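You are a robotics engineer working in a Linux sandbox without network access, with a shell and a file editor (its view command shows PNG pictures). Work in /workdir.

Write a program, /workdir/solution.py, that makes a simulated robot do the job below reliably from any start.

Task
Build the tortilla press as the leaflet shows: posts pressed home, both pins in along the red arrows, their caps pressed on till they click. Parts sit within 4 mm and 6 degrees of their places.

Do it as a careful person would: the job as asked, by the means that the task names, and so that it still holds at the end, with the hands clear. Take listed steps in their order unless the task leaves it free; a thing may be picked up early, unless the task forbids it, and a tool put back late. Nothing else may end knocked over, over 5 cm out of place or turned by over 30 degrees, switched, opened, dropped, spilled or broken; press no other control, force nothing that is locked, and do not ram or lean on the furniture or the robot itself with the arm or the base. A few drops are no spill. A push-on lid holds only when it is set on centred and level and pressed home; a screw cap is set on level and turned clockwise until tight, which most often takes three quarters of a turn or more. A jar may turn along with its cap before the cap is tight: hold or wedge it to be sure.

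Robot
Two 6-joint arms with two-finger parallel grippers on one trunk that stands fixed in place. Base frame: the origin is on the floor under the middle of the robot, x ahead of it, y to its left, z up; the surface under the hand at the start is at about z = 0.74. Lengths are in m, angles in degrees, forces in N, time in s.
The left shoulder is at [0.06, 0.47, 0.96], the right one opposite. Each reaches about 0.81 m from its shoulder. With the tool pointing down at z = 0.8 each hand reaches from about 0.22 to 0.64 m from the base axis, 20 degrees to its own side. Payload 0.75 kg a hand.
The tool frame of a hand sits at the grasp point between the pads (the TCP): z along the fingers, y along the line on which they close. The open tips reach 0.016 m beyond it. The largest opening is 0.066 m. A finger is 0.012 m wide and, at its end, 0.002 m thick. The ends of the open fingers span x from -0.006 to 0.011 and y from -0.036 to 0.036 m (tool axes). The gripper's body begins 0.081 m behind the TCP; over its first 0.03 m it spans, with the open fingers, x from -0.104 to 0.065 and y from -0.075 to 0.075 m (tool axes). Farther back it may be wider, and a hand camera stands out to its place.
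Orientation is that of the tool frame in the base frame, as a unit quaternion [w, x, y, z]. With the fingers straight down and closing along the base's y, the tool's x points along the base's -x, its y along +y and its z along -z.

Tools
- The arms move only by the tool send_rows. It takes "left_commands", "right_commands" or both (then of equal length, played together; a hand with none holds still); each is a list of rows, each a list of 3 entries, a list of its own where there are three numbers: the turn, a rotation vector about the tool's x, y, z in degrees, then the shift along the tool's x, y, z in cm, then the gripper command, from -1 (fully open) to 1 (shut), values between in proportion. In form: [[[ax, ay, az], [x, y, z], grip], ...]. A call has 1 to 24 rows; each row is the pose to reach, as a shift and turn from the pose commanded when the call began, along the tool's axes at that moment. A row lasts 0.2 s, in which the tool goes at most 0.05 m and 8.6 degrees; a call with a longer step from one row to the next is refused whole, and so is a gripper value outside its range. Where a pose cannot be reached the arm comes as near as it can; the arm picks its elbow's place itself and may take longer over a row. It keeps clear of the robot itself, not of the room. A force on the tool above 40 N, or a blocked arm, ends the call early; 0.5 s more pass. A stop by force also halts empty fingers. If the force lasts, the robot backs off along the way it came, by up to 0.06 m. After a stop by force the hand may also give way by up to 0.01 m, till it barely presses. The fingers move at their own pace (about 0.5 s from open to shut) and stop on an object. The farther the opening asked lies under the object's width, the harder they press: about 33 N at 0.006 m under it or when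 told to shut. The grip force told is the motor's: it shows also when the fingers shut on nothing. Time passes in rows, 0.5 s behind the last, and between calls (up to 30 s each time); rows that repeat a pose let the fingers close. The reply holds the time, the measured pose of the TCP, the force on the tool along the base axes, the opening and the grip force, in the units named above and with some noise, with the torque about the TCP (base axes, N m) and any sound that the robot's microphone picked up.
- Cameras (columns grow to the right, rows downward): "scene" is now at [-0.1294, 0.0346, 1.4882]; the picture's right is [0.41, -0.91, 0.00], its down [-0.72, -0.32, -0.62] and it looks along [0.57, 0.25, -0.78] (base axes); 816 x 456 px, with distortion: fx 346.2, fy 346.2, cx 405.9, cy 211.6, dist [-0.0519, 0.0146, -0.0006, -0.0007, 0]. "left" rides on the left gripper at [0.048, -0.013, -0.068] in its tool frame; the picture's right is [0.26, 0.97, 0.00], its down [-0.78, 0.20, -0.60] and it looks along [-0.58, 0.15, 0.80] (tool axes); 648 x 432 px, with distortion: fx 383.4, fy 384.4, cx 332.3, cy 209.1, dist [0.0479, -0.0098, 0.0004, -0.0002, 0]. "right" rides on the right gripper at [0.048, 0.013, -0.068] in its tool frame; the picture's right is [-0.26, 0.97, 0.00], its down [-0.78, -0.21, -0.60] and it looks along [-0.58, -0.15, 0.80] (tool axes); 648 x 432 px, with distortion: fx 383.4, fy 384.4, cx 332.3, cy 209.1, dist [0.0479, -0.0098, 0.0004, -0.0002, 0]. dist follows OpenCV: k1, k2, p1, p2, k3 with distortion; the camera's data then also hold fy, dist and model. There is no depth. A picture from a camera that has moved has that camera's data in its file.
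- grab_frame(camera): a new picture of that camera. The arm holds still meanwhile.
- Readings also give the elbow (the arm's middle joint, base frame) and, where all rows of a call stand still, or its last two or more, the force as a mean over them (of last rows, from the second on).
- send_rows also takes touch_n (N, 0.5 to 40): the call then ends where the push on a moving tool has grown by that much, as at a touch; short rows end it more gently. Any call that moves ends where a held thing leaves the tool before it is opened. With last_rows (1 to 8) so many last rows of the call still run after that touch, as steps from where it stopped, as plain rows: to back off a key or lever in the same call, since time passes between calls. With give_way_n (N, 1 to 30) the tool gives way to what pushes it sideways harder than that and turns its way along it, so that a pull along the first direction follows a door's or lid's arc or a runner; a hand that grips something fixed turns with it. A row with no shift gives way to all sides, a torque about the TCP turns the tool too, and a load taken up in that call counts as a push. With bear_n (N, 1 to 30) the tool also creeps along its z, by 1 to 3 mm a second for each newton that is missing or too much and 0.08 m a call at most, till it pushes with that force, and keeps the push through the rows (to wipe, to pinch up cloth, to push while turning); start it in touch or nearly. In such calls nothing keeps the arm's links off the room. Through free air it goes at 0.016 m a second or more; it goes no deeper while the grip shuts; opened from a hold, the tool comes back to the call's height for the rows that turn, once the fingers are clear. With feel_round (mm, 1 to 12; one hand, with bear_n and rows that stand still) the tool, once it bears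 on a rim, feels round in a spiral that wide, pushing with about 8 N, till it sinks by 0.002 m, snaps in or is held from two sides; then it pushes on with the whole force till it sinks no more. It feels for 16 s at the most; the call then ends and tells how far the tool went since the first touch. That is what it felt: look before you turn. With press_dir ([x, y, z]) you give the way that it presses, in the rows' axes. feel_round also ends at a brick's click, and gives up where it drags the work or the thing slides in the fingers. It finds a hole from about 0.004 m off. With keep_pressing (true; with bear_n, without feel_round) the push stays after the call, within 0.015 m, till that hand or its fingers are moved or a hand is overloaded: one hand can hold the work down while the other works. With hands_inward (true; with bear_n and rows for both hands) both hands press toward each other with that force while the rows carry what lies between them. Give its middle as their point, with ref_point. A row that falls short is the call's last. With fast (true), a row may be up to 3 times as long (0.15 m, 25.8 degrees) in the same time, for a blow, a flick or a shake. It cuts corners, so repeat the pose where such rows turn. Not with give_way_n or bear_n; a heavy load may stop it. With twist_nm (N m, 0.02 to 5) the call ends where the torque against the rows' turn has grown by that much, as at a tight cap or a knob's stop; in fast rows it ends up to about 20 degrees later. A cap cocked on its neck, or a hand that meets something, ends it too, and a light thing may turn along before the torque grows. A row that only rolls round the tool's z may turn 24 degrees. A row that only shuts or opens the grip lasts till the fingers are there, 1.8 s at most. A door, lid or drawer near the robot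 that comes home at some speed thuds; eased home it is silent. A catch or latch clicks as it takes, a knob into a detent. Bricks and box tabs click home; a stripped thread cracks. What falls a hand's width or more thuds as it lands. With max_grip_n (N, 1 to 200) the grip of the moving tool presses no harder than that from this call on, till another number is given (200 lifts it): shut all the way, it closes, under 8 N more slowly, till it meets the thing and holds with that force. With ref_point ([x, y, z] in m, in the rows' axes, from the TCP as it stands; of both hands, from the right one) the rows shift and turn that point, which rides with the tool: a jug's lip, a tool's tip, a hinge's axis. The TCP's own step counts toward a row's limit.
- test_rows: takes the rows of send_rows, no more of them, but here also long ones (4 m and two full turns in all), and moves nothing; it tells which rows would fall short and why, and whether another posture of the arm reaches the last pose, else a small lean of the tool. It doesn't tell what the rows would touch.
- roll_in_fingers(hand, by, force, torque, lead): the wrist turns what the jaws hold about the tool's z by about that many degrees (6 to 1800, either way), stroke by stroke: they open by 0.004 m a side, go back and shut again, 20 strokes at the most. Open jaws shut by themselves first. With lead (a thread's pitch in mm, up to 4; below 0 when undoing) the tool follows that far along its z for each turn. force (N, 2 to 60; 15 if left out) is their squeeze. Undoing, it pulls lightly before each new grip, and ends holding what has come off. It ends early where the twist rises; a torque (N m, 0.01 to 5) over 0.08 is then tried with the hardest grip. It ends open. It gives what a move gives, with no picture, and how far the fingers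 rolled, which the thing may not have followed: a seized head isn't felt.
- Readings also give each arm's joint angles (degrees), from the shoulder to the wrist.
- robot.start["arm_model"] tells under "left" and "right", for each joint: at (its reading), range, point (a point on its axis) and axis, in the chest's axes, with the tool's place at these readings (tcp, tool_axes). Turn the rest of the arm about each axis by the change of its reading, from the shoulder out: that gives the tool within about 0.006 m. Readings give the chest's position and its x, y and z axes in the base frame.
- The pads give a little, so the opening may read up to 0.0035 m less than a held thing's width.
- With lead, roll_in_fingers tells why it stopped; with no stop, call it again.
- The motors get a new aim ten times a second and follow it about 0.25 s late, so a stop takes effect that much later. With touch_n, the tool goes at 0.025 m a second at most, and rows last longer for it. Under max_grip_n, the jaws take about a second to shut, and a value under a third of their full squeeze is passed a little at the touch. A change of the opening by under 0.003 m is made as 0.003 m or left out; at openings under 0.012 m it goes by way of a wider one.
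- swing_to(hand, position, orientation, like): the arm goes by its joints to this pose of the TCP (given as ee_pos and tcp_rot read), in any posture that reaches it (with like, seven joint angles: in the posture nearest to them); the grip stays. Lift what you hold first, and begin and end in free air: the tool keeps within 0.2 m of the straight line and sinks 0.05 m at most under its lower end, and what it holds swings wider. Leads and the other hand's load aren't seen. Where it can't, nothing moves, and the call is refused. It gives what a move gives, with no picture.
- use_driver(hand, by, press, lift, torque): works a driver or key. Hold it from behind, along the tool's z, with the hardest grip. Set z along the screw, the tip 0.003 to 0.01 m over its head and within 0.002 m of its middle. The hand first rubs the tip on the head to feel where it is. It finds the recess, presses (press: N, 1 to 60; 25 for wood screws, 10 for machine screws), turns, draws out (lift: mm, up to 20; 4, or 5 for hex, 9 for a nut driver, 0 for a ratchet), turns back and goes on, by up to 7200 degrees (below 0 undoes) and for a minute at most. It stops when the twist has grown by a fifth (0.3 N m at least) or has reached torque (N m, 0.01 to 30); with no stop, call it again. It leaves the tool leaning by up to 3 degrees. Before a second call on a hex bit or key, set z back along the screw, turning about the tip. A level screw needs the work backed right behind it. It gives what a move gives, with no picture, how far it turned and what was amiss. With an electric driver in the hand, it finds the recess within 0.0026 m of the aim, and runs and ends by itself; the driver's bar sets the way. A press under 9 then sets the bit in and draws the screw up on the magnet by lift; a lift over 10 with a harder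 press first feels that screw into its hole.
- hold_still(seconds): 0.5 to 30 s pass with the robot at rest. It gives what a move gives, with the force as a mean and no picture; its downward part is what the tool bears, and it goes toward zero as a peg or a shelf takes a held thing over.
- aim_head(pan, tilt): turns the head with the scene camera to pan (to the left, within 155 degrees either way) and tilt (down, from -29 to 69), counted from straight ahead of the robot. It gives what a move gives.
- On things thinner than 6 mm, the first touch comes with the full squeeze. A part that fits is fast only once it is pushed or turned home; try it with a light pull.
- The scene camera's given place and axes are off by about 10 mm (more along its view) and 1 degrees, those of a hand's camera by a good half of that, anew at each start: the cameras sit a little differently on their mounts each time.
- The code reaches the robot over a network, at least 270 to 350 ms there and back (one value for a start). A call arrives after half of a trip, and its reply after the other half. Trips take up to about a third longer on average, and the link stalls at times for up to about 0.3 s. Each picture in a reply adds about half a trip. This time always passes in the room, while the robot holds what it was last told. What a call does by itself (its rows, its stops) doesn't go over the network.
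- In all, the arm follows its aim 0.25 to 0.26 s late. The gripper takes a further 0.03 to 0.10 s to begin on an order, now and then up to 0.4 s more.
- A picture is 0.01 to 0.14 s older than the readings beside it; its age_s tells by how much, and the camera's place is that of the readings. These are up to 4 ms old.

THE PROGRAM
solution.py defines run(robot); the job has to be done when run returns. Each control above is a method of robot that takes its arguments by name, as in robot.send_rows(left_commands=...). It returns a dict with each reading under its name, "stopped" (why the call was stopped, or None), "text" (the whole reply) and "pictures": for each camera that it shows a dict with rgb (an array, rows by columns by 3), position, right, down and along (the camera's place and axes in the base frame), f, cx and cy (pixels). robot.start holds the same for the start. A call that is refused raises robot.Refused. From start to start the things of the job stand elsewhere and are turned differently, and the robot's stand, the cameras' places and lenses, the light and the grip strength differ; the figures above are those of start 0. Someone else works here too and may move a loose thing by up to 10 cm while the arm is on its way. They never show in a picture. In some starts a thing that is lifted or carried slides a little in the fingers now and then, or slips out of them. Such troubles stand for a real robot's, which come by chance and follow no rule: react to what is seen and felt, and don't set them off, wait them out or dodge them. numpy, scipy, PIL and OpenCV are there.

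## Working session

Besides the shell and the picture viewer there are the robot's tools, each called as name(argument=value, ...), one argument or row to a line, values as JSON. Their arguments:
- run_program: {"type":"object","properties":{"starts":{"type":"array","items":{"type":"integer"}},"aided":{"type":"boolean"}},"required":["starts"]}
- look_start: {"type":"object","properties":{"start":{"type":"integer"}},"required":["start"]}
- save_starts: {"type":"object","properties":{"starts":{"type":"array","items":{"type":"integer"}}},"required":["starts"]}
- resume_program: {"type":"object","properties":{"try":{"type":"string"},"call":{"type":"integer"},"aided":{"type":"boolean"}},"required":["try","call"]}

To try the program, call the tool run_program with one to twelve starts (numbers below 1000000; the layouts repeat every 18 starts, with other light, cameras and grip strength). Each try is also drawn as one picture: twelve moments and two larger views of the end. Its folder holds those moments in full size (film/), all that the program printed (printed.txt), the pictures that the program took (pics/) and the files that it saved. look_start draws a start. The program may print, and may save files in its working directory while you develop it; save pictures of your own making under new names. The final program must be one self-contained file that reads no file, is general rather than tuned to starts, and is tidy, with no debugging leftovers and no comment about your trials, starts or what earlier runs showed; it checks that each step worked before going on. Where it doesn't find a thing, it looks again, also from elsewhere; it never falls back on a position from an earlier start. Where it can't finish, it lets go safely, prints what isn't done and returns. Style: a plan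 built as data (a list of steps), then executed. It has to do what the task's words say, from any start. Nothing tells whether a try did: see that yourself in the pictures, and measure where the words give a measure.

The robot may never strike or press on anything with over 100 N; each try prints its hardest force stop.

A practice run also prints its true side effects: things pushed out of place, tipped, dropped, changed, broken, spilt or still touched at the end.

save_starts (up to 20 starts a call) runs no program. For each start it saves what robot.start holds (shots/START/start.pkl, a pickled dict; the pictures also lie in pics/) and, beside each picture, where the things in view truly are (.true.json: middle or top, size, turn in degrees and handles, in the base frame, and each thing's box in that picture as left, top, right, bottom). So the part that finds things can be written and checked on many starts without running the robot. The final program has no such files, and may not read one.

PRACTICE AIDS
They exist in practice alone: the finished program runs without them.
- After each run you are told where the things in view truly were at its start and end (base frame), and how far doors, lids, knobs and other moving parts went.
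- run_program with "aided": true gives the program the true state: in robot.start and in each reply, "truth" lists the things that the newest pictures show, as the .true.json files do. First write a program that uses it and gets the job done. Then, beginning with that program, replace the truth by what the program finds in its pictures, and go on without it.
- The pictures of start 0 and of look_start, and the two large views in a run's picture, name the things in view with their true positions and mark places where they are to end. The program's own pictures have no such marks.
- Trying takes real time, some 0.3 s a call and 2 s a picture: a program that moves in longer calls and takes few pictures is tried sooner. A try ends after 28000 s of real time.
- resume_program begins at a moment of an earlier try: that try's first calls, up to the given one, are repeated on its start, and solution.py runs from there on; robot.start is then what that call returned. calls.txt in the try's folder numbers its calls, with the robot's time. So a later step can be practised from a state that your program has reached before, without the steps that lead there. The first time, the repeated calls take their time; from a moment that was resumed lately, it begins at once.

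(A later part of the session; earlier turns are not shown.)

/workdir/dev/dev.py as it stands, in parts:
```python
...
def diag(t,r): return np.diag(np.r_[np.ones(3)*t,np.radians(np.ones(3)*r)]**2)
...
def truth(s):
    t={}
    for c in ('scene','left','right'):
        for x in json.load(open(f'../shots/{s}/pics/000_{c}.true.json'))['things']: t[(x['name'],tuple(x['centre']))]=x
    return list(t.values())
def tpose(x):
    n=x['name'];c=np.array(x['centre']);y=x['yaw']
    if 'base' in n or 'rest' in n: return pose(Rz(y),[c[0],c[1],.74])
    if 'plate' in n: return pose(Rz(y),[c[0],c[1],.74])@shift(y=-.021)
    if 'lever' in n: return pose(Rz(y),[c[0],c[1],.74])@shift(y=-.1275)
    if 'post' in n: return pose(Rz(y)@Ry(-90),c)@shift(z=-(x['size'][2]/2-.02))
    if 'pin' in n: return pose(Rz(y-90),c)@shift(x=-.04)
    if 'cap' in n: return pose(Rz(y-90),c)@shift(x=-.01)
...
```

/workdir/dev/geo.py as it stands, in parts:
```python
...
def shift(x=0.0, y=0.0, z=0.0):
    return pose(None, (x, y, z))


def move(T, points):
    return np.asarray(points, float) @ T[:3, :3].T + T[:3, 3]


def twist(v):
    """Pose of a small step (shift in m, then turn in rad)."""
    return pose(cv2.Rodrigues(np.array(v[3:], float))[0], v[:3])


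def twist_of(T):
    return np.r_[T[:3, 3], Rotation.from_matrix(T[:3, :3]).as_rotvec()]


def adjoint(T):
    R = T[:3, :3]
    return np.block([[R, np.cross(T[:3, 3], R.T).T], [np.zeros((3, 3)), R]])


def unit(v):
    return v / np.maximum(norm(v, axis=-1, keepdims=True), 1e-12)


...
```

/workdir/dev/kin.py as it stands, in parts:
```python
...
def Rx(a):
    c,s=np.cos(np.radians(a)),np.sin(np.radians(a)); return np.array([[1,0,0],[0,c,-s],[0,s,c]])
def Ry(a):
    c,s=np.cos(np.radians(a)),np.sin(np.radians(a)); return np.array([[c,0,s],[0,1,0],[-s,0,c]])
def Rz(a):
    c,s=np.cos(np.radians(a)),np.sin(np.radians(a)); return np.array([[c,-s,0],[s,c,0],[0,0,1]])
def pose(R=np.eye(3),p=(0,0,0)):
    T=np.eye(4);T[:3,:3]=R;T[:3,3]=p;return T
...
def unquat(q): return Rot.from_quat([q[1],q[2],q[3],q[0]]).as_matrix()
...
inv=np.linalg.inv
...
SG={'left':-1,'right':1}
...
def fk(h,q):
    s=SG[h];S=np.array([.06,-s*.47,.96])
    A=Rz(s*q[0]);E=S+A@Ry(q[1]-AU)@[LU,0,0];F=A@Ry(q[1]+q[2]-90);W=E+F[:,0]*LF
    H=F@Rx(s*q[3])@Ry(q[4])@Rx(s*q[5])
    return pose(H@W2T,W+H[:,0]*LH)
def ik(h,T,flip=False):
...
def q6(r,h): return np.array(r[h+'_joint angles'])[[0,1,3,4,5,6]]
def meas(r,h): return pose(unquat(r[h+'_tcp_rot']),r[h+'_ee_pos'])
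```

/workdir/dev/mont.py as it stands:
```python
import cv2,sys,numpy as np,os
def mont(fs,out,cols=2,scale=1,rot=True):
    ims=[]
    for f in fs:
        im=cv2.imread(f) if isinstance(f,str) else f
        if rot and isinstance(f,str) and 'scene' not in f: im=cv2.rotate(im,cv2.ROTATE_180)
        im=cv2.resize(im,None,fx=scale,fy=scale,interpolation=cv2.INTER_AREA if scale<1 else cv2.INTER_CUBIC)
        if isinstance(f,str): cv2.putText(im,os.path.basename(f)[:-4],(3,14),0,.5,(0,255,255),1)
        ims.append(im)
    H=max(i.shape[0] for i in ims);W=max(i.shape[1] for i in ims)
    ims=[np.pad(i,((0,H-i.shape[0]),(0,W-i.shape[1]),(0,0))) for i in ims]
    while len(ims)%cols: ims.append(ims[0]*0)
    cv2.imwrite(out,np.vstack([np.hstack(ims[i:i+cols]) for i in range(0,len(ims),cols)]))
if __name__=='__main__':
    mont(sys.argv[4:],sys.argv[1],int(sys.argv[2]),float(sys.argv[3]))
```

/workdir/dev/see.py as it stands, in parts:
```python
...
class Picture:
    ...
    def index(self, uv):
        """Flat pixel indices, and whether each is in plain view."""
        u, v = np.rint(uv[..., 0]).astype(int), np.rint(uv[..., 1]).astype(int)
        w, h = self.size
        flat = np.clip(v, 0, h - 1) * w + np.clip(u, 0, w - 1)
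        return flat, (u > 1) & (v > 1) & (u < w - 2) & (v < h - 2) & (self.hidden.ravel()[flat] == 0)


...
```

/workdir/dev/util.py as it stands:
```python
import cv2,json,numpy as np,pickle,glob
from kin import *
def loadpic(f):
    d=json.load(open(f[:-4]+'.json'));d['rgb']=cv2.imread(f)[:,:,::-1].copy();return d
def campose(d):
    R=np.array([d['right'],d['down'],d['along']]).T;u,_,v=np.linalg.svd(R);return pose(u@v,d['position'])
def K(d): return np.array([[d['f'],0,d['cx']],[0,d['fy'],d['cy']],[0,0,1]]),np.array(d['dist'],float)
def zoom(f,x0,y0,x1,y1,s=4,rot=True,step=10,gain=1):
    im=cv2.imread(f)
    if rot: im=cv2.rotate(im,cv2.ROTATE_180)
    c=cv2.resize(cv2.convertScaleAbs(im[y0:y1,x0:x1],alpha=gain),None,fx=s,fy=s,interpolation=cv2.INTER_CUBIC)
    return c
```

View /workdir/pics/a.png

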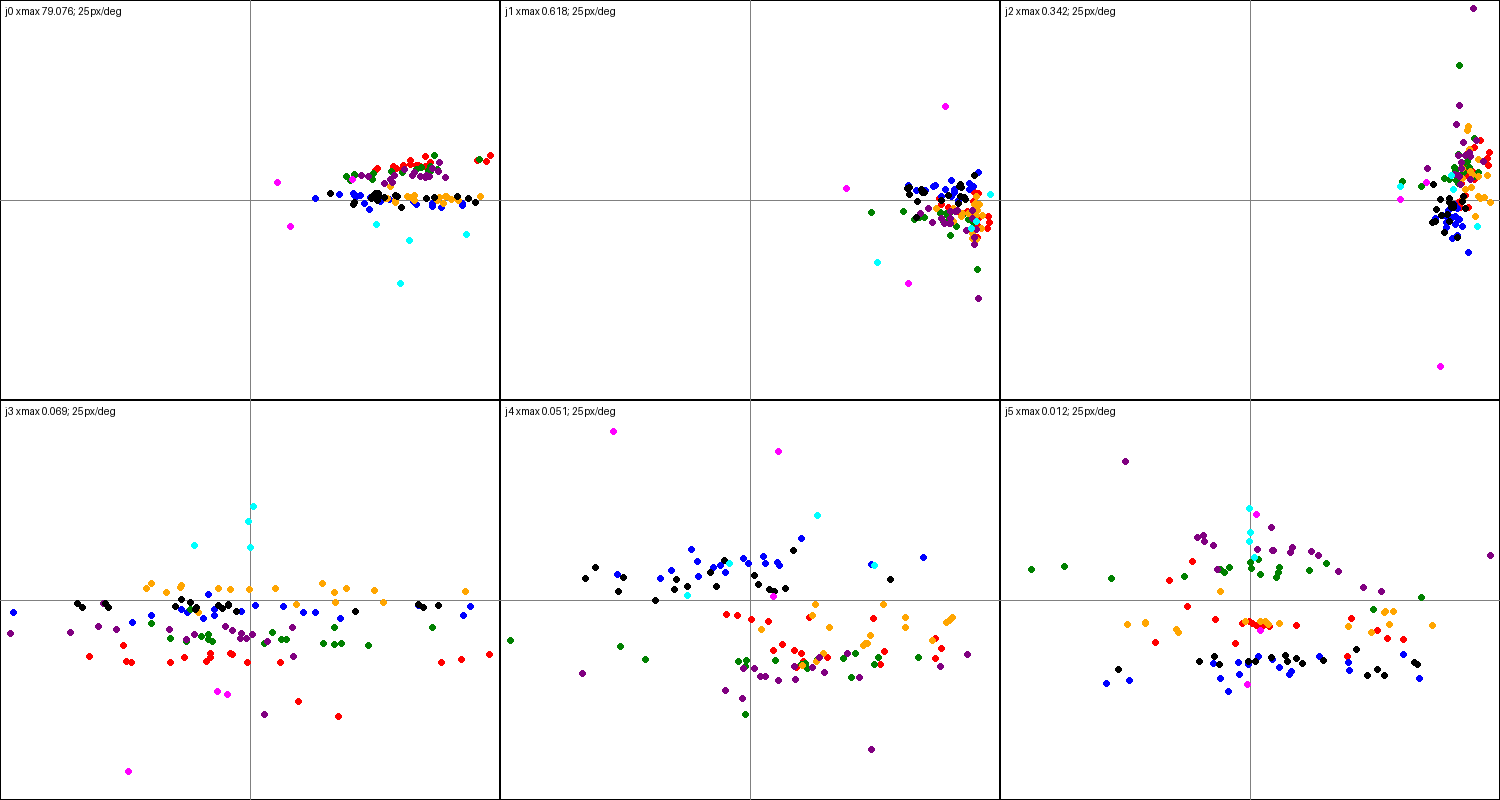

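```bash
cd /workdir/dev; cat > c3.py <<'EOF'
from dev import *
from scipy.optimize import least_squares
G=[g for g in pickle.load(open('G.pkl','rb')) if 'base' in g['name'] and g['fit'][0]>.75 and g['fit'][1]>200]
import kin
np.set_printoptions(suppress=True,linewidth=200)
def axes(h,q):
    s=SG[h];S=np.array([.06,-s*.47,.96]);A=Rz(s*q[0]);E=S+A@Ry(q[1]-kin.AU)@[kin.LU,0,0];F=A@Ry(q[1]+q[2]-90);W=E+F[:,0]*.3;H=F@Rx(s*q[3]);H2=H@Ry(q[4])
    return np.array([S,S,E,W,W,W]),np.array([[0,0,s],A[:,1],A[:,1],s*F[:,0],H[:,1],s*H2[:,0]])
for g in G:
    h=g['h'];q=g['q'];o,a=axes(h,q);c=move(g['Tt'],[-.015,0,-.1]);g['tau']=np.sum(np.cross(c-o,[0,0,-1])*a,1);g['o']=o;g['a']=a
    g['J']=adjoint(inv(g['Tt']))@np.c_[np.cross(o,a),a].T*np.pi/180
def feats(g,m):
    J=g['J'];F=[J]
    if 'g' in m: F.append(J[:,1:5]*(g['tau'][1:5]*[2,3,20,20]))
    if 's' in m: F.append(J[:,3:6]*np.sign(g['tau'][3:6]))
    if 't' in m: F.append(np.diag([.001]*3+[.0175]*3)[:,:5])
    if 'p' in m: F.append(np.diag([.001]*3+[.0175]*3)[:,:3])
    if 'b' in m: F.append(adjoint(inv(g['Tt'])@shift(*g['o'][0]))@np.diag([.001]*3+[.0175]*3)[:,:5])
    if 'l' in m: F.append(np.array([np.r_[g['Tt'][:3,:3].T@unit(g['o'][i+1]-g['o'][i]),0,0,0] for i in (1,2)]).T*.001)
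    if 'k' in m: F.append(J*(g['q']-[50,40,60,0,70,0])/90)
    if 'c' in m: F+= [J*np.sin(np.radians(g['q'])),J*np.cos(np.radians(g['q']))]
    return np.hstack(F)
for m in ['','g','s','p','t','b','l','k','c','gp','gt','gk','gtb','gtbk']:
  out=[]
  for s in (4,5,13):
    gs=[g for g in G if g['s']==s];Tb=tpose([x for x in truth(s) if 'base' in x['name']][0]);n=feats(gs[0],m).shape[1]
    def res(x,raw=False):
        o=[];B=Tb@pose(Rz(x[2]),[x[0]/1e3,x[1]/1e3,0])
        for g in gs:
            xx=x[3:3+n] if g['h']=='left' else x[3+n:];T=g['Tt']@inv(fk(g['h'],g['q']))@fk(g['h'],g['q']+xx[:6])@twist(feats(g,m)[:,6:]@xx[6:])
            o.append(twist_of(inv(T)@B@inv(g['T'])@inv(g['M']))*[1e3,1e3,1e3,57.3,57.3,57.3])
        o=np.array(o)
        return o if raw else np.r_[(o/[.5,.5,.5,.1,.1,.1]).ravel(),x[:3]/.4,x[3:]/5]
    r=least_squares(res,np.zeros(3+2*n),loss='soft_l1');out.append(res(r.x,True))
    if m in ('','g','gp','gt'): print('   ',s,np.round(r.x[:3],1),np.round(r.x[3:3+n],1),np.round(r.x[3+n:],1))
  print(m or 'offsets',np.round(np.vstack(out).std(0),2))
EOF
python3 c3.py
```

```text
    4 [ 3.8  1.7 -0.4] [ 1.3  0.5 -0.8 -2.3 -1.1 -1.5] [-0.5  0.1 -0.2 -0.5  1.2 -2.8]
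    5 [ 0.8  4.3 -0. ] [ 0.9 -0.1  0.  -1.6 -2.1  0.9] [-0.4 -0.2  0.2  0.4 -1.1 -1.2]
    13 [ 1.   3.  -0.4] [ 0.8 -0.1  0.3 -1.3 -2.3  1.4] [-0.3  0.2 -0.3 -0.2  0.6 -2.5]
offsets [0.72 0.8  0.68 0.17 0.17 0.11]
    4 [ 3.7  1.7 -0.4] [ 1.4  0.5 -1.4 -2.3 -1.1 -1.5 -0.   0.7  0.2  0.1] [-0.4  0.2 -0.8 -0.4  1.2 -2.8 -0.1  0.7 -0.   0.2]
    5 [ 0.7  4.5 -0. ] [ 0.8 -0.2 -0.1 -1.6 -2.1  0.8  0.1  0.1  0.1  0.2] [-0.4 -0.   0.6  0.4 -1.1 -1.2 -0.1 -0.4 -0.1  0.1]
    13 [ 1.3  3.  -0.4] [ 0.8 -0.  -0.3 -1.3 -2.3  1.5 -0.   0.6  0.   0.2] [-0.3 -0.  -0.3 -0.2  0.6 -2.5  0.2  0.1 -0.   0.1]
g [0.69 0.78 0.67 0.18 0.16 0.11]
s [0.72 0.8  0.67 0.18 0.16 0.11]
p [0.41 0.74 0.62 0.17 0.16 0.11]
t [0.41 0.73 0.62 0.15 0.14 0.11]
b [0.77 0.75 0.65 0.15 0.15 0.1 ]
l [0.67 0.77 0.69 0.16 0.16 0.11]
k [0.67 0.75 0.69 0.17 0.15 0.12]
c [0.67 0.75 0.69 0.17 0.15 0.11]
    4 [ 3.9  0.8 -0.5] [ 1.4  0.6 -0.7 -2.4 -1.1 -1.4 -0.1  0.1  0.1  0.  -1.1  0.  -0.4] [-0.4 -0.3  0.3 -0.5  1.1 -2.7  0.1 -0.2  0.   0.1 -1.7  0.4  0.7]
    5 [1.1 4.5 0.1] [ 0.9  0.1 -0.5 -1.6 -2.1  1.   0.   0.5  0.1  0.  -0.5 -0.8 -1.3] [-0.4 -0.   0.8  0.4 -1.1 -1.3 -0.2 -0.6 -0.1  0.1  0.2 -0.1 -0.3]
    13 [ 1.5  3.5 -0.4] [ 0.8  0.1  0.1 -1.3 -2.2  1.4 -0.1  0.   0.   0.  -1.5 -0.1 -0.3] [-0.5 -0.1  0.2 -0.2  0.6 -2.6  0.2 -0.4 -0.1  0.1 -1.3 -0.1  0.1]
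gp [0.4  0.73 0.61 0.17 0.15 0.1 ]
    4 [ 3.8  0.6 -0.4] [ 1.5  0.4 -0.5 -2.4 -1.1 -1.3 -0.  -0.1  0.1  0.2 -1.1 -0.  -0.4  0.1 -0.1] [-0.4 -0.3  0.7 -0.5  1.1 -2.7  0.1 -0.6  0.1  0.2 -1.7  0.4  0.8 -0.2 -0.1]
    5 [ 1.4  4.1 -0. ] [ 0.9  0.1 -0.5 -1.6 -2.1  0.9  0.   0.5  0.1 -0.  -0.5 -0.7 -1.3  0.1 -0.1] [-0.4 -0.3  0.8  0.3 -1.1 -1.2  0.  -0.6  0.   0.1  0.1  0.1 -0.2 -0.1 -0.1]
    13 [ 1.7  3.5 -0.4] [ 0.8  0.  -0.1 -1.3 -2.3  1.5 -0.   0.2  0.   0.1 -1.5 -0.2 -0.1  0.1  0. ] [-0.5 -0.1  0.2 -0.2  0.7 -2.7  0.2 -0.4 -0.1  0.1 -1.3 -0.2  0.   0.1  0. ]
gt [0.39 0.73 0.6  0.14 0.14 0.11]
gk [0.66 0.73 0.7  0.17 0.16 0.11]
gtb [0.39 0.64 0.6  0.12 0.14 0.09]
gtbk [0.41 0.64 0.6  0.12 0.13 0.08]
```

```bash
cd /workdir/dev; cat > c4.py <<'EOF'
exec(open('c3.py').read().split("for m in [")[0])
S=(4,5,13);G=[g for g in G if g['s'] in S]
TB={s:tpose([x for x in truth(s) if 'base' in x['name']][0]) for s in S}
for g in G:
    g['Tr']=meas(g['r'],g['h'])
d=np.array([twist_of(inv(g['Tr'])@g['Tt'])*[1e3,1e3,1e3,57.3,57.3,57.3] for g in G]);print('told vs reading',d.mean(0).round(2),d.std(0).round(2))
d=np.array([twist_of(inv(g['Tr'])@fk(g['h'],g['q']))*[1e3,1e3,1e3,57.3,57.3,57.3] for g in G]);print('fk vs reading',d.mean(0).round(2),d.std(0).round(2))
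for src in ('Tt','Tr','fk'):
  for gm,pm in (('',''),('pg',''),('pgl',''),('pg','p'),('pglb','pb')):
    n=feats(G[0],pm).shape[1];ng=feats(G[0],gm).shape[1]-6
    def res(x,raw=False):
        o=[]
        for g in G:
            i=S.index(g['s']);y=x[ng+i*(3+2*n):][:3+2*n];B=TB[g['s']]@pose(Rz(y[2]),[y[0]/1e3,y[1]/1e3,0]);xx=y[3:3+n] if g['h']=='left' else y[3+n:]
            if 'F' not in g: g['F']=feats(g,pm)[:,6:],feats(g,gm)[:,6:],(fk(g['h'],g['q']) if src=='fk' else g[src])@inv(fk(g['h'],g['q']))
            T=g['F'][2]@fk(g['h'],g['q']+xx[:6])@twist(g['F'][0]@xx[6:]+g['F'][1]@x[:ng])
            o.append(twist_of(inv(T)@B@inv(g['T'])@inv(g['M']))*[1e3,1e3,1e3,57.3,57.3,57.3])
        o=np.array(o);y=x[ng:].reshape(3,-1)
        return o if raw else np.r_[(o/[.5,.5,.5,.1,.1,.1]).ravel(),y[:,:3].ravel()/.3,x/3]
    for g in G: g.pop('F',0)
    r=least_squares(res,np.zeros(ng+3*(3+2*n)),max_nfev=4);print(src,gm,pm,res(r.x,True).std(0).round(2),r.x[:ng].round(2),r.x[ng:].reshape(3,-1)[:,:3].round(1).tolist())
EOF
time python3 c4.py
```

```text
told vs reading [ 0.25 -0.07 -0.01  0.01 -0.07 -0.01] [0.63 0.69 0.48 0.15 0.13 0.17]
fk vs reading [-0.04 -0.04  0.37  0.    0.05 -0.  ] [0.34 0.36 0.3  0.06 0.06 0.07]
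Tt   [1.1  1.12 0.87 0.23 0.22 0.14] [] [[0.6, 0.1, -0.3], [0.1, 0.8, -0.1], [0.3, 0.6, -0.6]]
Tt pg  [1.03 1.11 0.87 0.23 0.23 0.14] [-0.08  0.23  0.06 -0.09 -0.72  0.2  -0.13] [[0.5, -0.0, -0.3], [0.0, 0.8, -0.1], [0.3, 0.5, -0.6]]
Tt pgl  [0.98 1.08 0.83 0.23 0.22 0.14] [-0.02  0.05  0.06 -0.05 -0.74  0.16 -0.29 -0.5  -0.48] [[0.5, -0.1, -0.4], [0.1, 0.7, -0.1], [0.3, 0.4, -0.6]]
Tt pg p [0.96 1.07 0.87 0.23 0.23 0.14] [-0.08  0.23  0.06 -0.09 -0.64  0.18 -0.1 ] [[0.5, -0.0, -0.3], [0.1, 0.7, -0.1], [0.3, 0.5, -0.7]]
Tt pglb pb [0.86 0.97 0.84 0.2  0.19 0.14] [ 0.06  0.05  0.06 -0.02 -0.59  0.16 -0.26 -0.5   0.65 -0.22  0.1  -0.22 -0.36 -0.33] [[0.3, -0.2, -0.3], [-0.0, 0.5, -0.1], [0.2, 0.2, -0.6]]
Tr   [0.98 1.15 0.97 0.25 0.25 0.2 ] [] [[0.5, -0.0, -0.5], [0.1, 0.7, -0.0], [0.3, 0.5, -0.6]]
Tr pg  [0.95 1.12 0.97 0.25 0.25 0.19] [-0.07  0.3  -0.08 -0.16 -0.56  0.15 -0.2 ] [[0.5, -0.1, -0.5], [0.1, 0.7, -0.1], [0.3, 0.4, -0.6]]
Tr pgl  [0.93 1.09 0.94 0.25 0.25 0.2 ] [-0.03  0.17 -0.08 -0.13 -0.58  0.12 -0.3  -0.31 -0.43] [[0.5, -0.2, -0.5], [0.1, 0.6, -0.1], [0.3, 0.4, -0.6]]
Tr pg p [0.94 1.09 0.97 0.25 0.25 0.19] [-0.07  0.3  -0.08 -0.15 -0.5   0.14 -0.18] [[0.5, -0.1, -0.5], [0.1, 0.7, -0.1], [0.3, 0.4, -0.6]]
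Tr pglb pb [0.87 0.98 0.93 0.23 0.23 0.2 ] [ 0.05  0.17 -0.08 -0.1  -0.46  0.14 -0.27 -0.41  0.63 -0.1   0.13 -0.21 -0.22 -0.3 ] [[0.3, -0.3, -0.3], [0.0, 0.5, -0.1], [0.2, 0.2, -0.6]]
fk   [1.   1.19 1.01 0.26 0.26 0.21] [] [[0.5, 0.0, -0.5], [0.1, 0.8, -0.0], [0.2, 0.5, -0.6]]
fk pg  [0.94 1.14 1.02 0.26 0.26 0.2 ] [-0.12  0.39 -0.08 -0.17 -0.63  0.14 -0.2 ] [[0.5, -0.1, -0.5], [0.0, 0.7, -0.0], [0.2, 0.5, -0.6]]
fk pgl  [0.91 1.1  0.98 0.26 0.25 0.2 ] [-0.08  0.23 -0.08 -0.13 -0.65  0.11 -0.32 -0.35 -0.51] [[0.5, -0.2, -0.5], [0.1, 0.6, -0.0], [0.3, 0.4, -0.6]]
fk pg p [0.94 1.11 1.02 0.26 0.26 0.2 ] [-0.12  0.39 -0.08 -0.17 -0.56  0.13 -0.18] [[0.5, -0.1, -0.5], [0.1, 0.7, -0.0], [0.3, 0.5, -0.6]]
fk pglb pb [0.88 1.   0.96 0.23 0.23 0.2 ] [ 0.03  0.23 -0.07 -0.1  -0.52  0.12 -0.28 -0.46  0.61 -0.1   0.12 -0.24 -0.25 -0.36] [[0.3, -0.3, -0.4], [-0.0, 0.5, -0.0], [0.2, 0.2, -0.6]]
real	0m58.504s
user	1m2.489s
sys	0m0.108s
```

```bash
cd /workdir/dev; cat > c5.py <<'EOF'
from dev import *
import kin
np.set_printoptions(suppress=True,linewidth=200)
def axes(h,q):
    s=SG[h];S=np.array([.06,-s*.47,.96]);A=Rz(s*q[0]);E=S+A@Ry(q[1]-kin.AU)@[kin.LU,0,0];F=A@Ry(q[1]+q[2]-90);W=E+F[:,0]*.3;H=F@Rx(s*q[3]);H2=H@Ry(q[4])
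    return np.array([S,S,E,W,W,W]),np.array([[0,0,s],A[:,1],A[:,1],s*F[:,0],H[:,1],s*H2[:,0]])
def tau(r,h):
    q=q6(r,h);o,a=axes(h,q);p=np.array(r[h+'_ee_pos']);return np.sum((np.cross(p-o,r[h+'_ft_force'])+r[h+'_ft_torque'])*a,1)
L=pickle.load(open('../runs/003_start2/log.pkl','rb'));h='right'
E=np.array([np.r_[q6(r,h)-ik(h,tag),tau(r,h)] for n,a,r,tag in L if n=='send_rows'])
for j in range(6):
    c=np.polyfit(np.radians(E[:,j]),E[:,6+j],1);print(j,c.round(2),np.std(E[:,6+j]-np.polyval(c,np.radians(E[:,j]))).round(2),E[:,j].min().round(2),E[:,j].max().round(2),E[:,6+j].min().round(2),E[:,6+j].max().round(2))
for s in (4,5,13):
  L=pickle.load(open(f'../runs/005_start{s}/log.pkl','rb'));last=L[0][2];R=[]
  for n,a,r,tag in L[1:]:
    if n=='swing_to':
        h=a['hand'];qc=ik(h,pose(kin.unquat(a['orientation']),a['position']));q=q6(r,h);o,ax=axes(h,q);c=move(fk(h,q),[-.015,0,-.1])
        R.append(np.r_[SG[h],q-q6(last,h),q-qc,np.sum(np.cross(c-o,[0,0,-1])*ax,1),tau(r,h)])
    if 'left_ee_pos' in r: last=r
  R=np.array(R)
  for sg in (-1,1):
    o=f'{s} {sg}'
    for j in range(6):
        X=R[(R[:,0]==sg)&(abs(R[:,1+j])>4)];d=np.sign(X[:,1+j]);g=X[:,13+j];A=np.c_[d*0+1,d]
        if j in(1,2,3,4): A=np.c_[g,d*(g if j<3 else 1)]
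        c=np.linalg.lstsq(A,X[:,7+j],rcond=None)[0];o+=f' | {c.round(2)} {np.std(X[:,7+j]-A@c):.2f}'
    print(o)
X=R[R[:,0]==1];print(X[np.argsort(X[:,14])][:,[2,8,14,20,3,9,15,21]].round(2))
EOF
python3 c5.py
```

```text
0 [-15.78   0.03] 0.36 -0.27 0.13 -0.68 0.96
1 [40.75 -0.82] 0.55 0.34 3.14 -1.32 1.9
2 [138.49  -0.37] 0.86 -0.2 1.0 -1.61 2.6
3 [-0.31 -0.02] 0.16 -0.87 0.13 -0.32 0.25
4 [11.57  0.19] 0.58 -0.29 0.51 -1.16 1.37
5 [1.69 0.  ] 0.03 -0.43 0.47 -0.06 0.07
4 -1 | [ 0.02 -0.15] 0.07 | [ 3.09 -2.28] 0.14 | [ 0.79 -1.78] 0.27 | [ 5.74 -0.1 ] 0.17 | [ 2.8  -0.19] 0.26 | [ 0.02 -0.25] 0.24
4 1 | [ 0.01 -0.21] 0.07 | [ 3.22 -2.17] 0.20 | [ 0.48 -1.38] 0.33 | [ 6.76 -0.14] 0.16 | [ 5.17 -0.29] 0.21 | [-0.08 -0.31] 0.18
5 -1 | [ 0.02 -0.19] 0.06 | [ 3.32 -2.58] 0.13 | [ 0.66 -1.53] 0.22 | [ 3.63 -0.15] 0.17 | [ 3.79 -0.31] 0.18 | [-0.04 -0.36] 0.16
5 1 | [ 0.02 -0.19] 0.11 | [ 3.29 -2.24] 0.23 | [ 0.36 -1.34] 0.37 | [ 9.54 -0.15] 0.15 | [ 3.53 -0.2 ] 0.31 | [-0.03 -0.28] 0.18
13 -1 | [-0.01 -0.14] 0.07 | [ 3.06 -2.4 ] 0.22 | [ 0.88 -1.93] 0.39 | [ 6.06 -0.18] 0.18 | [ 1.4  -0.35] 0.28 | [-0.06 -0.24] 0.18
13 1 | [ 0.04 -0.2 ] 0.08 | [ 3.24 -2.26] 0.12 | [ 0.63 -1.56] 0.19 | [ 8.81 -0.1 ] 0.22 | [ 2.77 -0.19] 0.16 | [-0.05 -0.23] 0.21
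[[-25.6    1.15   0.23  -0.16  43.5   -0.37   0.31  -1.78]
 [-20.3    1.45   0.24  -0.16  18.    -0.37   0.31  -1.69]
 [-62.4    1.9    0.34   0.01  65.8   -0.32   0.3   -1.97]
 [  4.1    0.25   0.41  -0.98  15.3   -0.38   0.27  -0.94]
 [-24.1    2.34   0.41  -0.19  38.9   -0.44   0.29  -2.36]
 [ -1.3    2.28   0.41   1.26  -7.9    0.57   0.28   1.11]
 [  6.8    0.37   0.43   0.48  -9.1    0.57   0.26   1.96]
 [-32.5    2.49   0.43  -0.43  50.9   -0.41   0.28  -2.65]
 [ -0.9    2.33   0.44   0.44  10.1   -0.03   0.28  -1.91]
 [  5.8    0.38   0.44   0.54 -12.1    0.53   0.27   2.24]
 [ -1.     2.3    0.45   0.91   8.3   -0.07   0.31  -1.16]
 [  4.3    0.58   0.49   0.45 -19.4    0.41   0.3    2.5 ]
 [ -4.7    2.59   0.51   1.7   -5.4    1.01   0.29   1.04]
 [ 66.7    0.49   0.52   1.03 -66.2    0.65   0.28   2.78]
 [ 17.3    0.38   0.54   1.73 -42.     0.94   0.3    3.42]
 [-10.6    3.     0.54   0.2   25.1   -0.34   0.28  -2.29]
 [ 15.     0.5    0.54   1.4  -17.4    0.74   0.26   2.96]
 [ 17.2    0.53   0.54   1.16 -16.2    0.64   0.29   3.11]
 [  0.4    2.76   0.55  -0.9   15.3    0.06   0.26  -2.93]
 [ -2.8    3.23   0.55   1.71  -0.6    0.36   0.28   1.  ]
 [ 11.9    0.84   0.56   2.09 -38.7    0.16   0.27   2.9 ]
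 [ 11.9    0.56   0.58   0.96 -13.     0.59   0.3    2.63]]
```

```bash
cd /workdir; ls; ls dev; wc -l dev/*.py; cat dev/kin.py dev/geo.py dev/shapes.py
```

```text
dev
pics
runs
shots
solution.py
start0
G.pkl
c1.py
c2.py
c3.py
c4.py
c5.py
dev.py
e1.py
e2.py
e3.py
geo.py
kin.py
mont.py
parts_dev.py
rec.py
see.py
shapes.py
util.py
   35 dev/c1.py
   24 dev/c2.py
   36 dev/c3.py
   21 dev/c4.py
   28 dev/c5.py
   86 dev/dev.py
   32 dev/e1.py
   39 dev/e2.py
   36 dev/e3.py
   68 dev/geo.py
   39 dev/kin.py
   15 dev/mont.py
   43 dev/parts_dev.py
   16 dev/rec.py
  265 dev/see.py
   83 dev/shapes.py
   12 dev/util.py
  878 total
import numpy as np
from scipy.spatial.transform import Rotation as Rot
def Rx(a):
    c,s=np.cos(np.radians(a)),np.sin(np.radians(a)); return np.array([[1,0,0],[0,c,-s],[0,s,c]])
def Ry(a):
    c,s=np.cos(np.radians(a)),np.sin(np.radians(a)); return np.array([[c,0,s],[0,1,0],[-s,0,c]])
def Rz(a):
    c,s=np.cos(np.radians(a)),np.sin(np.radians(a)); return np.array([[c,-s,0],[s,c,0],[0,0,1]])
def pose(R=np.eye(3),p=(0,0,0)):
    T=np.eye(4);T[:3,:3]=R;T[:3,3]=p;return T
def quat(R):
    q=Rot.from_matrix(R).as_quat(); return [float(q[3]),float(q[0]),float(q[1]),float(q[2])]
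def unquat(q): return Rot.from_quat([q[1],q[2],q[3],q[0]]).as_matrix()
def rv(R): return np.degrees(Rot.from_matrix(R).as_rotvec())
def unrv(v): return Rot.from_rotvec(np.radians(v)).as_matrix()
inv=np.linalg.inv
DOWN=np.diag([-1.,1,-1])
SG={'left':-1,'right':1}
W2T=np.array([[0,0,1],[0,1,0],[-1,0,0.]])
LU=np.hypot(.3,.06);AU=np.degrees(np.arctan2(.3,.06));LF=.3;LH=.1998
def fk(h,q):
    s=SG[h];S=np.array([.06,-s*.47,.96])
    A=Rz(s*q[0]);E=S+A@Ry(q[1]-AU)@[LU,0,0];F=A@Ry(q[1]+q[2]-90);W=E+F[:,0]*LF
    H=F@Rx(s*q[3])@Ry(q[4])@Rx(s*q[5])
    return pose(H@W2T,W+H[:,0]*LH)
def ik(h,T,flip=False):
    s=SG[h];S=np.array([.06,-s*.47,.96])
    W=T[:3,3]-T[:3,2]*LH-S;r=np.hypot(W[0],W[1]);d=np.linalg.norm(W)
    if d>LU+LF-1e-4: return None
    az=np.degrees(np.arctan2(W[1],W[0]));el=np.degrees(np.arctan2(W[2],r))
    a=np.degrees(np.arccos((LU**2+d*d-LF**2)/(2*LU*d)));b=np.degrees(np.arccos((LF**2+d*d-LU**2)/(2*LF*d)))
    q1=AU-el-a;q2=90-(el-b)-q1
    M=(Rz(az)@Ry(q1+q2-90)).T@T[:3,:3]@W2T.T
    g=-1 if flip else 1
    q4=g*np.degrees(np.arccos(np.clip(M[0,0],-1,1)))
    q3=np.degrees(np.arctan2(g*M[1,0],-g*M[2,0]));q5=np.degrees(np.arctan2(g*M[0,1],g*M[0,2]))
    return np.array([s*az,q1,q2,s*q3,q4,s*q5])
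def q6(r,h): return np.array(r[h+'_joint angles'])[[0,1,3,4,5,6]]
def meas(r,h): return pose(unquat(r[h+'_tcp_rot']),r[h+'_ee_pos'])
import numpy as np
import cv2
from scipy.spatial.transform import Rotation

# ---------------------------------------------------------------- geometry

inv = np.linalg.inv
norm = np.linalg.norm


def turn(vector):
    """Rotation matrix of a rotation vector in degrees."""
    return cv2.Rodrigues(np.radians(np.asarray(vector, float)))[0]


def turn_of(R):
    """Rotation vector, in degrees, of a rotation matrix."""
    return np.degrees(Rotation.from_matrix(R[:3, :3]).as_rotvec())


def Rx(a):
    return turn((a, 0, 0))


def Ry(a):
    return turn((0, a, 0))


def Rz(a):
    return turn((0, 0, a))


def pose(R=None, p=(0, 0, 0)):
    T = np.eye(4)
    if R is not None:
        T[:3, :3] = R
    T[:3, 3] = p
    return T


def shift(x=0.0, y=0.0, z=0.0):
    return pose(None, (x, y, z))


def move(T, points):
    return np.asarray(points, float) @ T[:3, :3].T + T[:3, 3]


def twist(v):
    """Pose of a small step (shift in m, then turn in rad)."""
    return pose(cv2.Rodrigues(np.array(v[3:], float))[0], v[:3])


def twist_of(T):
    return np.r_[T[:3, 3], Rotation.from_matrix(T[:3, :3]).as_rotvec()]


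def adjoint(T):
    R = T[:3, :3]
    return np.block([[R, np.cross(T[:3, 3], R.T).T], [np.zeros((3, 3)), R]])


def unit(v):
    return v / np.maximum(norm(v, axis=-1, keepdims=True), 1e-12)


def wrap(a):
    return (a + 180) % 360 - 180
from geo import *
# ---------------------------------------------------------------- shapes

ROUND, SHARP, OPENING, MARK = range(4)
OAK, PINE, WALNUT, RED, STEEL, BLACK = range(6)


class Shape:
    """Convex solids, with points along their edges and round the holes and marks on them."""

    def __init__(self):
        self.solids, self.corners, self.rows = [], [], []

    def _edge(self, a, b, n1, n2, kind, stuff, pitch):
        count = max(1, int(round(norm(b - a) / pitch)))
        for s in (np.arange(count) + 0.5) / count:
            self.rows.append(np.r_[a + s * (b - a), (b - a) / count, n1, n2, kind, stuff])

    def loft(self, rings, stuff, pitch=0.002):
        rings = np.array(rings, float)
        m, k = rings.shape[:2]
        middle = rings.mean((0, 1))
        nxt = np.roll(rings, -1, 1)
        side = unit(np.cross(nxt[1:] - rings[:-1], rings[1:] - nxt[:-1]))
        side *= np.sign(np.sum(side * (rings[:-1] - middle), -1, keepdims=True))
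        ends = [unit(np.cross(r - r.mean(0), np.roll(r, -1, 0) - r.mean(0)).sum(0)) for r in rings[[0, -1]]]
        ends = [n * np.sign(n @ (r[0] - middle)) for n, r in zip(ends, rings[[0, -1]])]
        normals = np.vstack([side.reshape(-1, 3), ends])
        points = rings.reshape(-1, 3)
        self.solids.append(np.c_[normals, (points @ normals.T).max(0)])
        self.corners.append(points)
        for i in range(m):
            for j in range(k):
                edges = [(nxt[i, j], side[i - 1, j] if i else ends[0], side[i, j] if i < m - 1 else ends[1])]
                if i < m - 1:
                    edges.append((rings[i + 1, j], side[i, j - 1], side[i, j]))
                for b, n1, n2 in edges:
                    self._edge(rings[i, j], b, n1, n2, SHARP if n1 @ n2 < 0.5 else ROUND, stuff, pitch)
        return self

    def outline(self, points, normal, kind, stuff):
        points, normal = np.array(points, float), np.array(normal, float)
        nxt = np.roll(points, -1, 0)
        sense = np.sign(np.cross(points, nxt).sum(0) @ normal)
        for a, b in zip(points, nxt):
            self._edge(a, b, normal, sense * unit(np.cross(b - a, normal)), kind, stuff, 0.0015)
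        return self

    def bore(self, half, y, z, stuff, radius=None):
        for s in (-1, 1):
            self.outline(disc(s * half, radius or BORE) + (0, y, z), (s, 0, 0), OPENING, stuff)
        return self

    def done(self):
        rows = np.array(self.rows)
        keep = np.ones(len(rows), bool)
        for n1, n2 in ((rows[:, 6:9], rows[:, 9:12]), (rows[:, 9:12], rows[:, 6:9])):
            probe = rows[:, :3] + 0.0004 * n1 - 0.0003 * unit(n2 - n1 * np.sum(n1 * n2, 1, keepdims=True))
            for planes in self.solids:
                keep &= (probe @ planes[:, :3].T > planes[:, 3]).any(1)
        self.rows = rows[keep | (rows[:, 12] >= OPENING)]
        self.points = np.vstack(self.corners)
        return self


def rect(x, y, z, y0=0.0):
    return np.array([(-x, y0 - y, z), (x, y0 - y, z), (x, y0 + y, z), (-x, y0 + y, z)])


def section(x, y, z0, z1, bevel=0.0):
    """A bar's cross-section at y."""
    if not bevel:
        return np.array([(-x, y, z0), (x, y, z0), (x, y, z1), (-x, y, z1)])
    b = bevel
    half = [(x - b, z0), (x, z0 + b), (x, z1 - b), (x - b, z1)]
    return np.array([(u, y, z) for u, z in half] + [(-u, y, z) for u, z in half[::-1]])


def disc(x, radius, sides=24):
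    a = np.arange(sides) * 2 * np.pi / sides
    return np.c_[np.full(sides, x), radius * np.cos(a), radius * np.sin(a)]

BORE=0.0055
```

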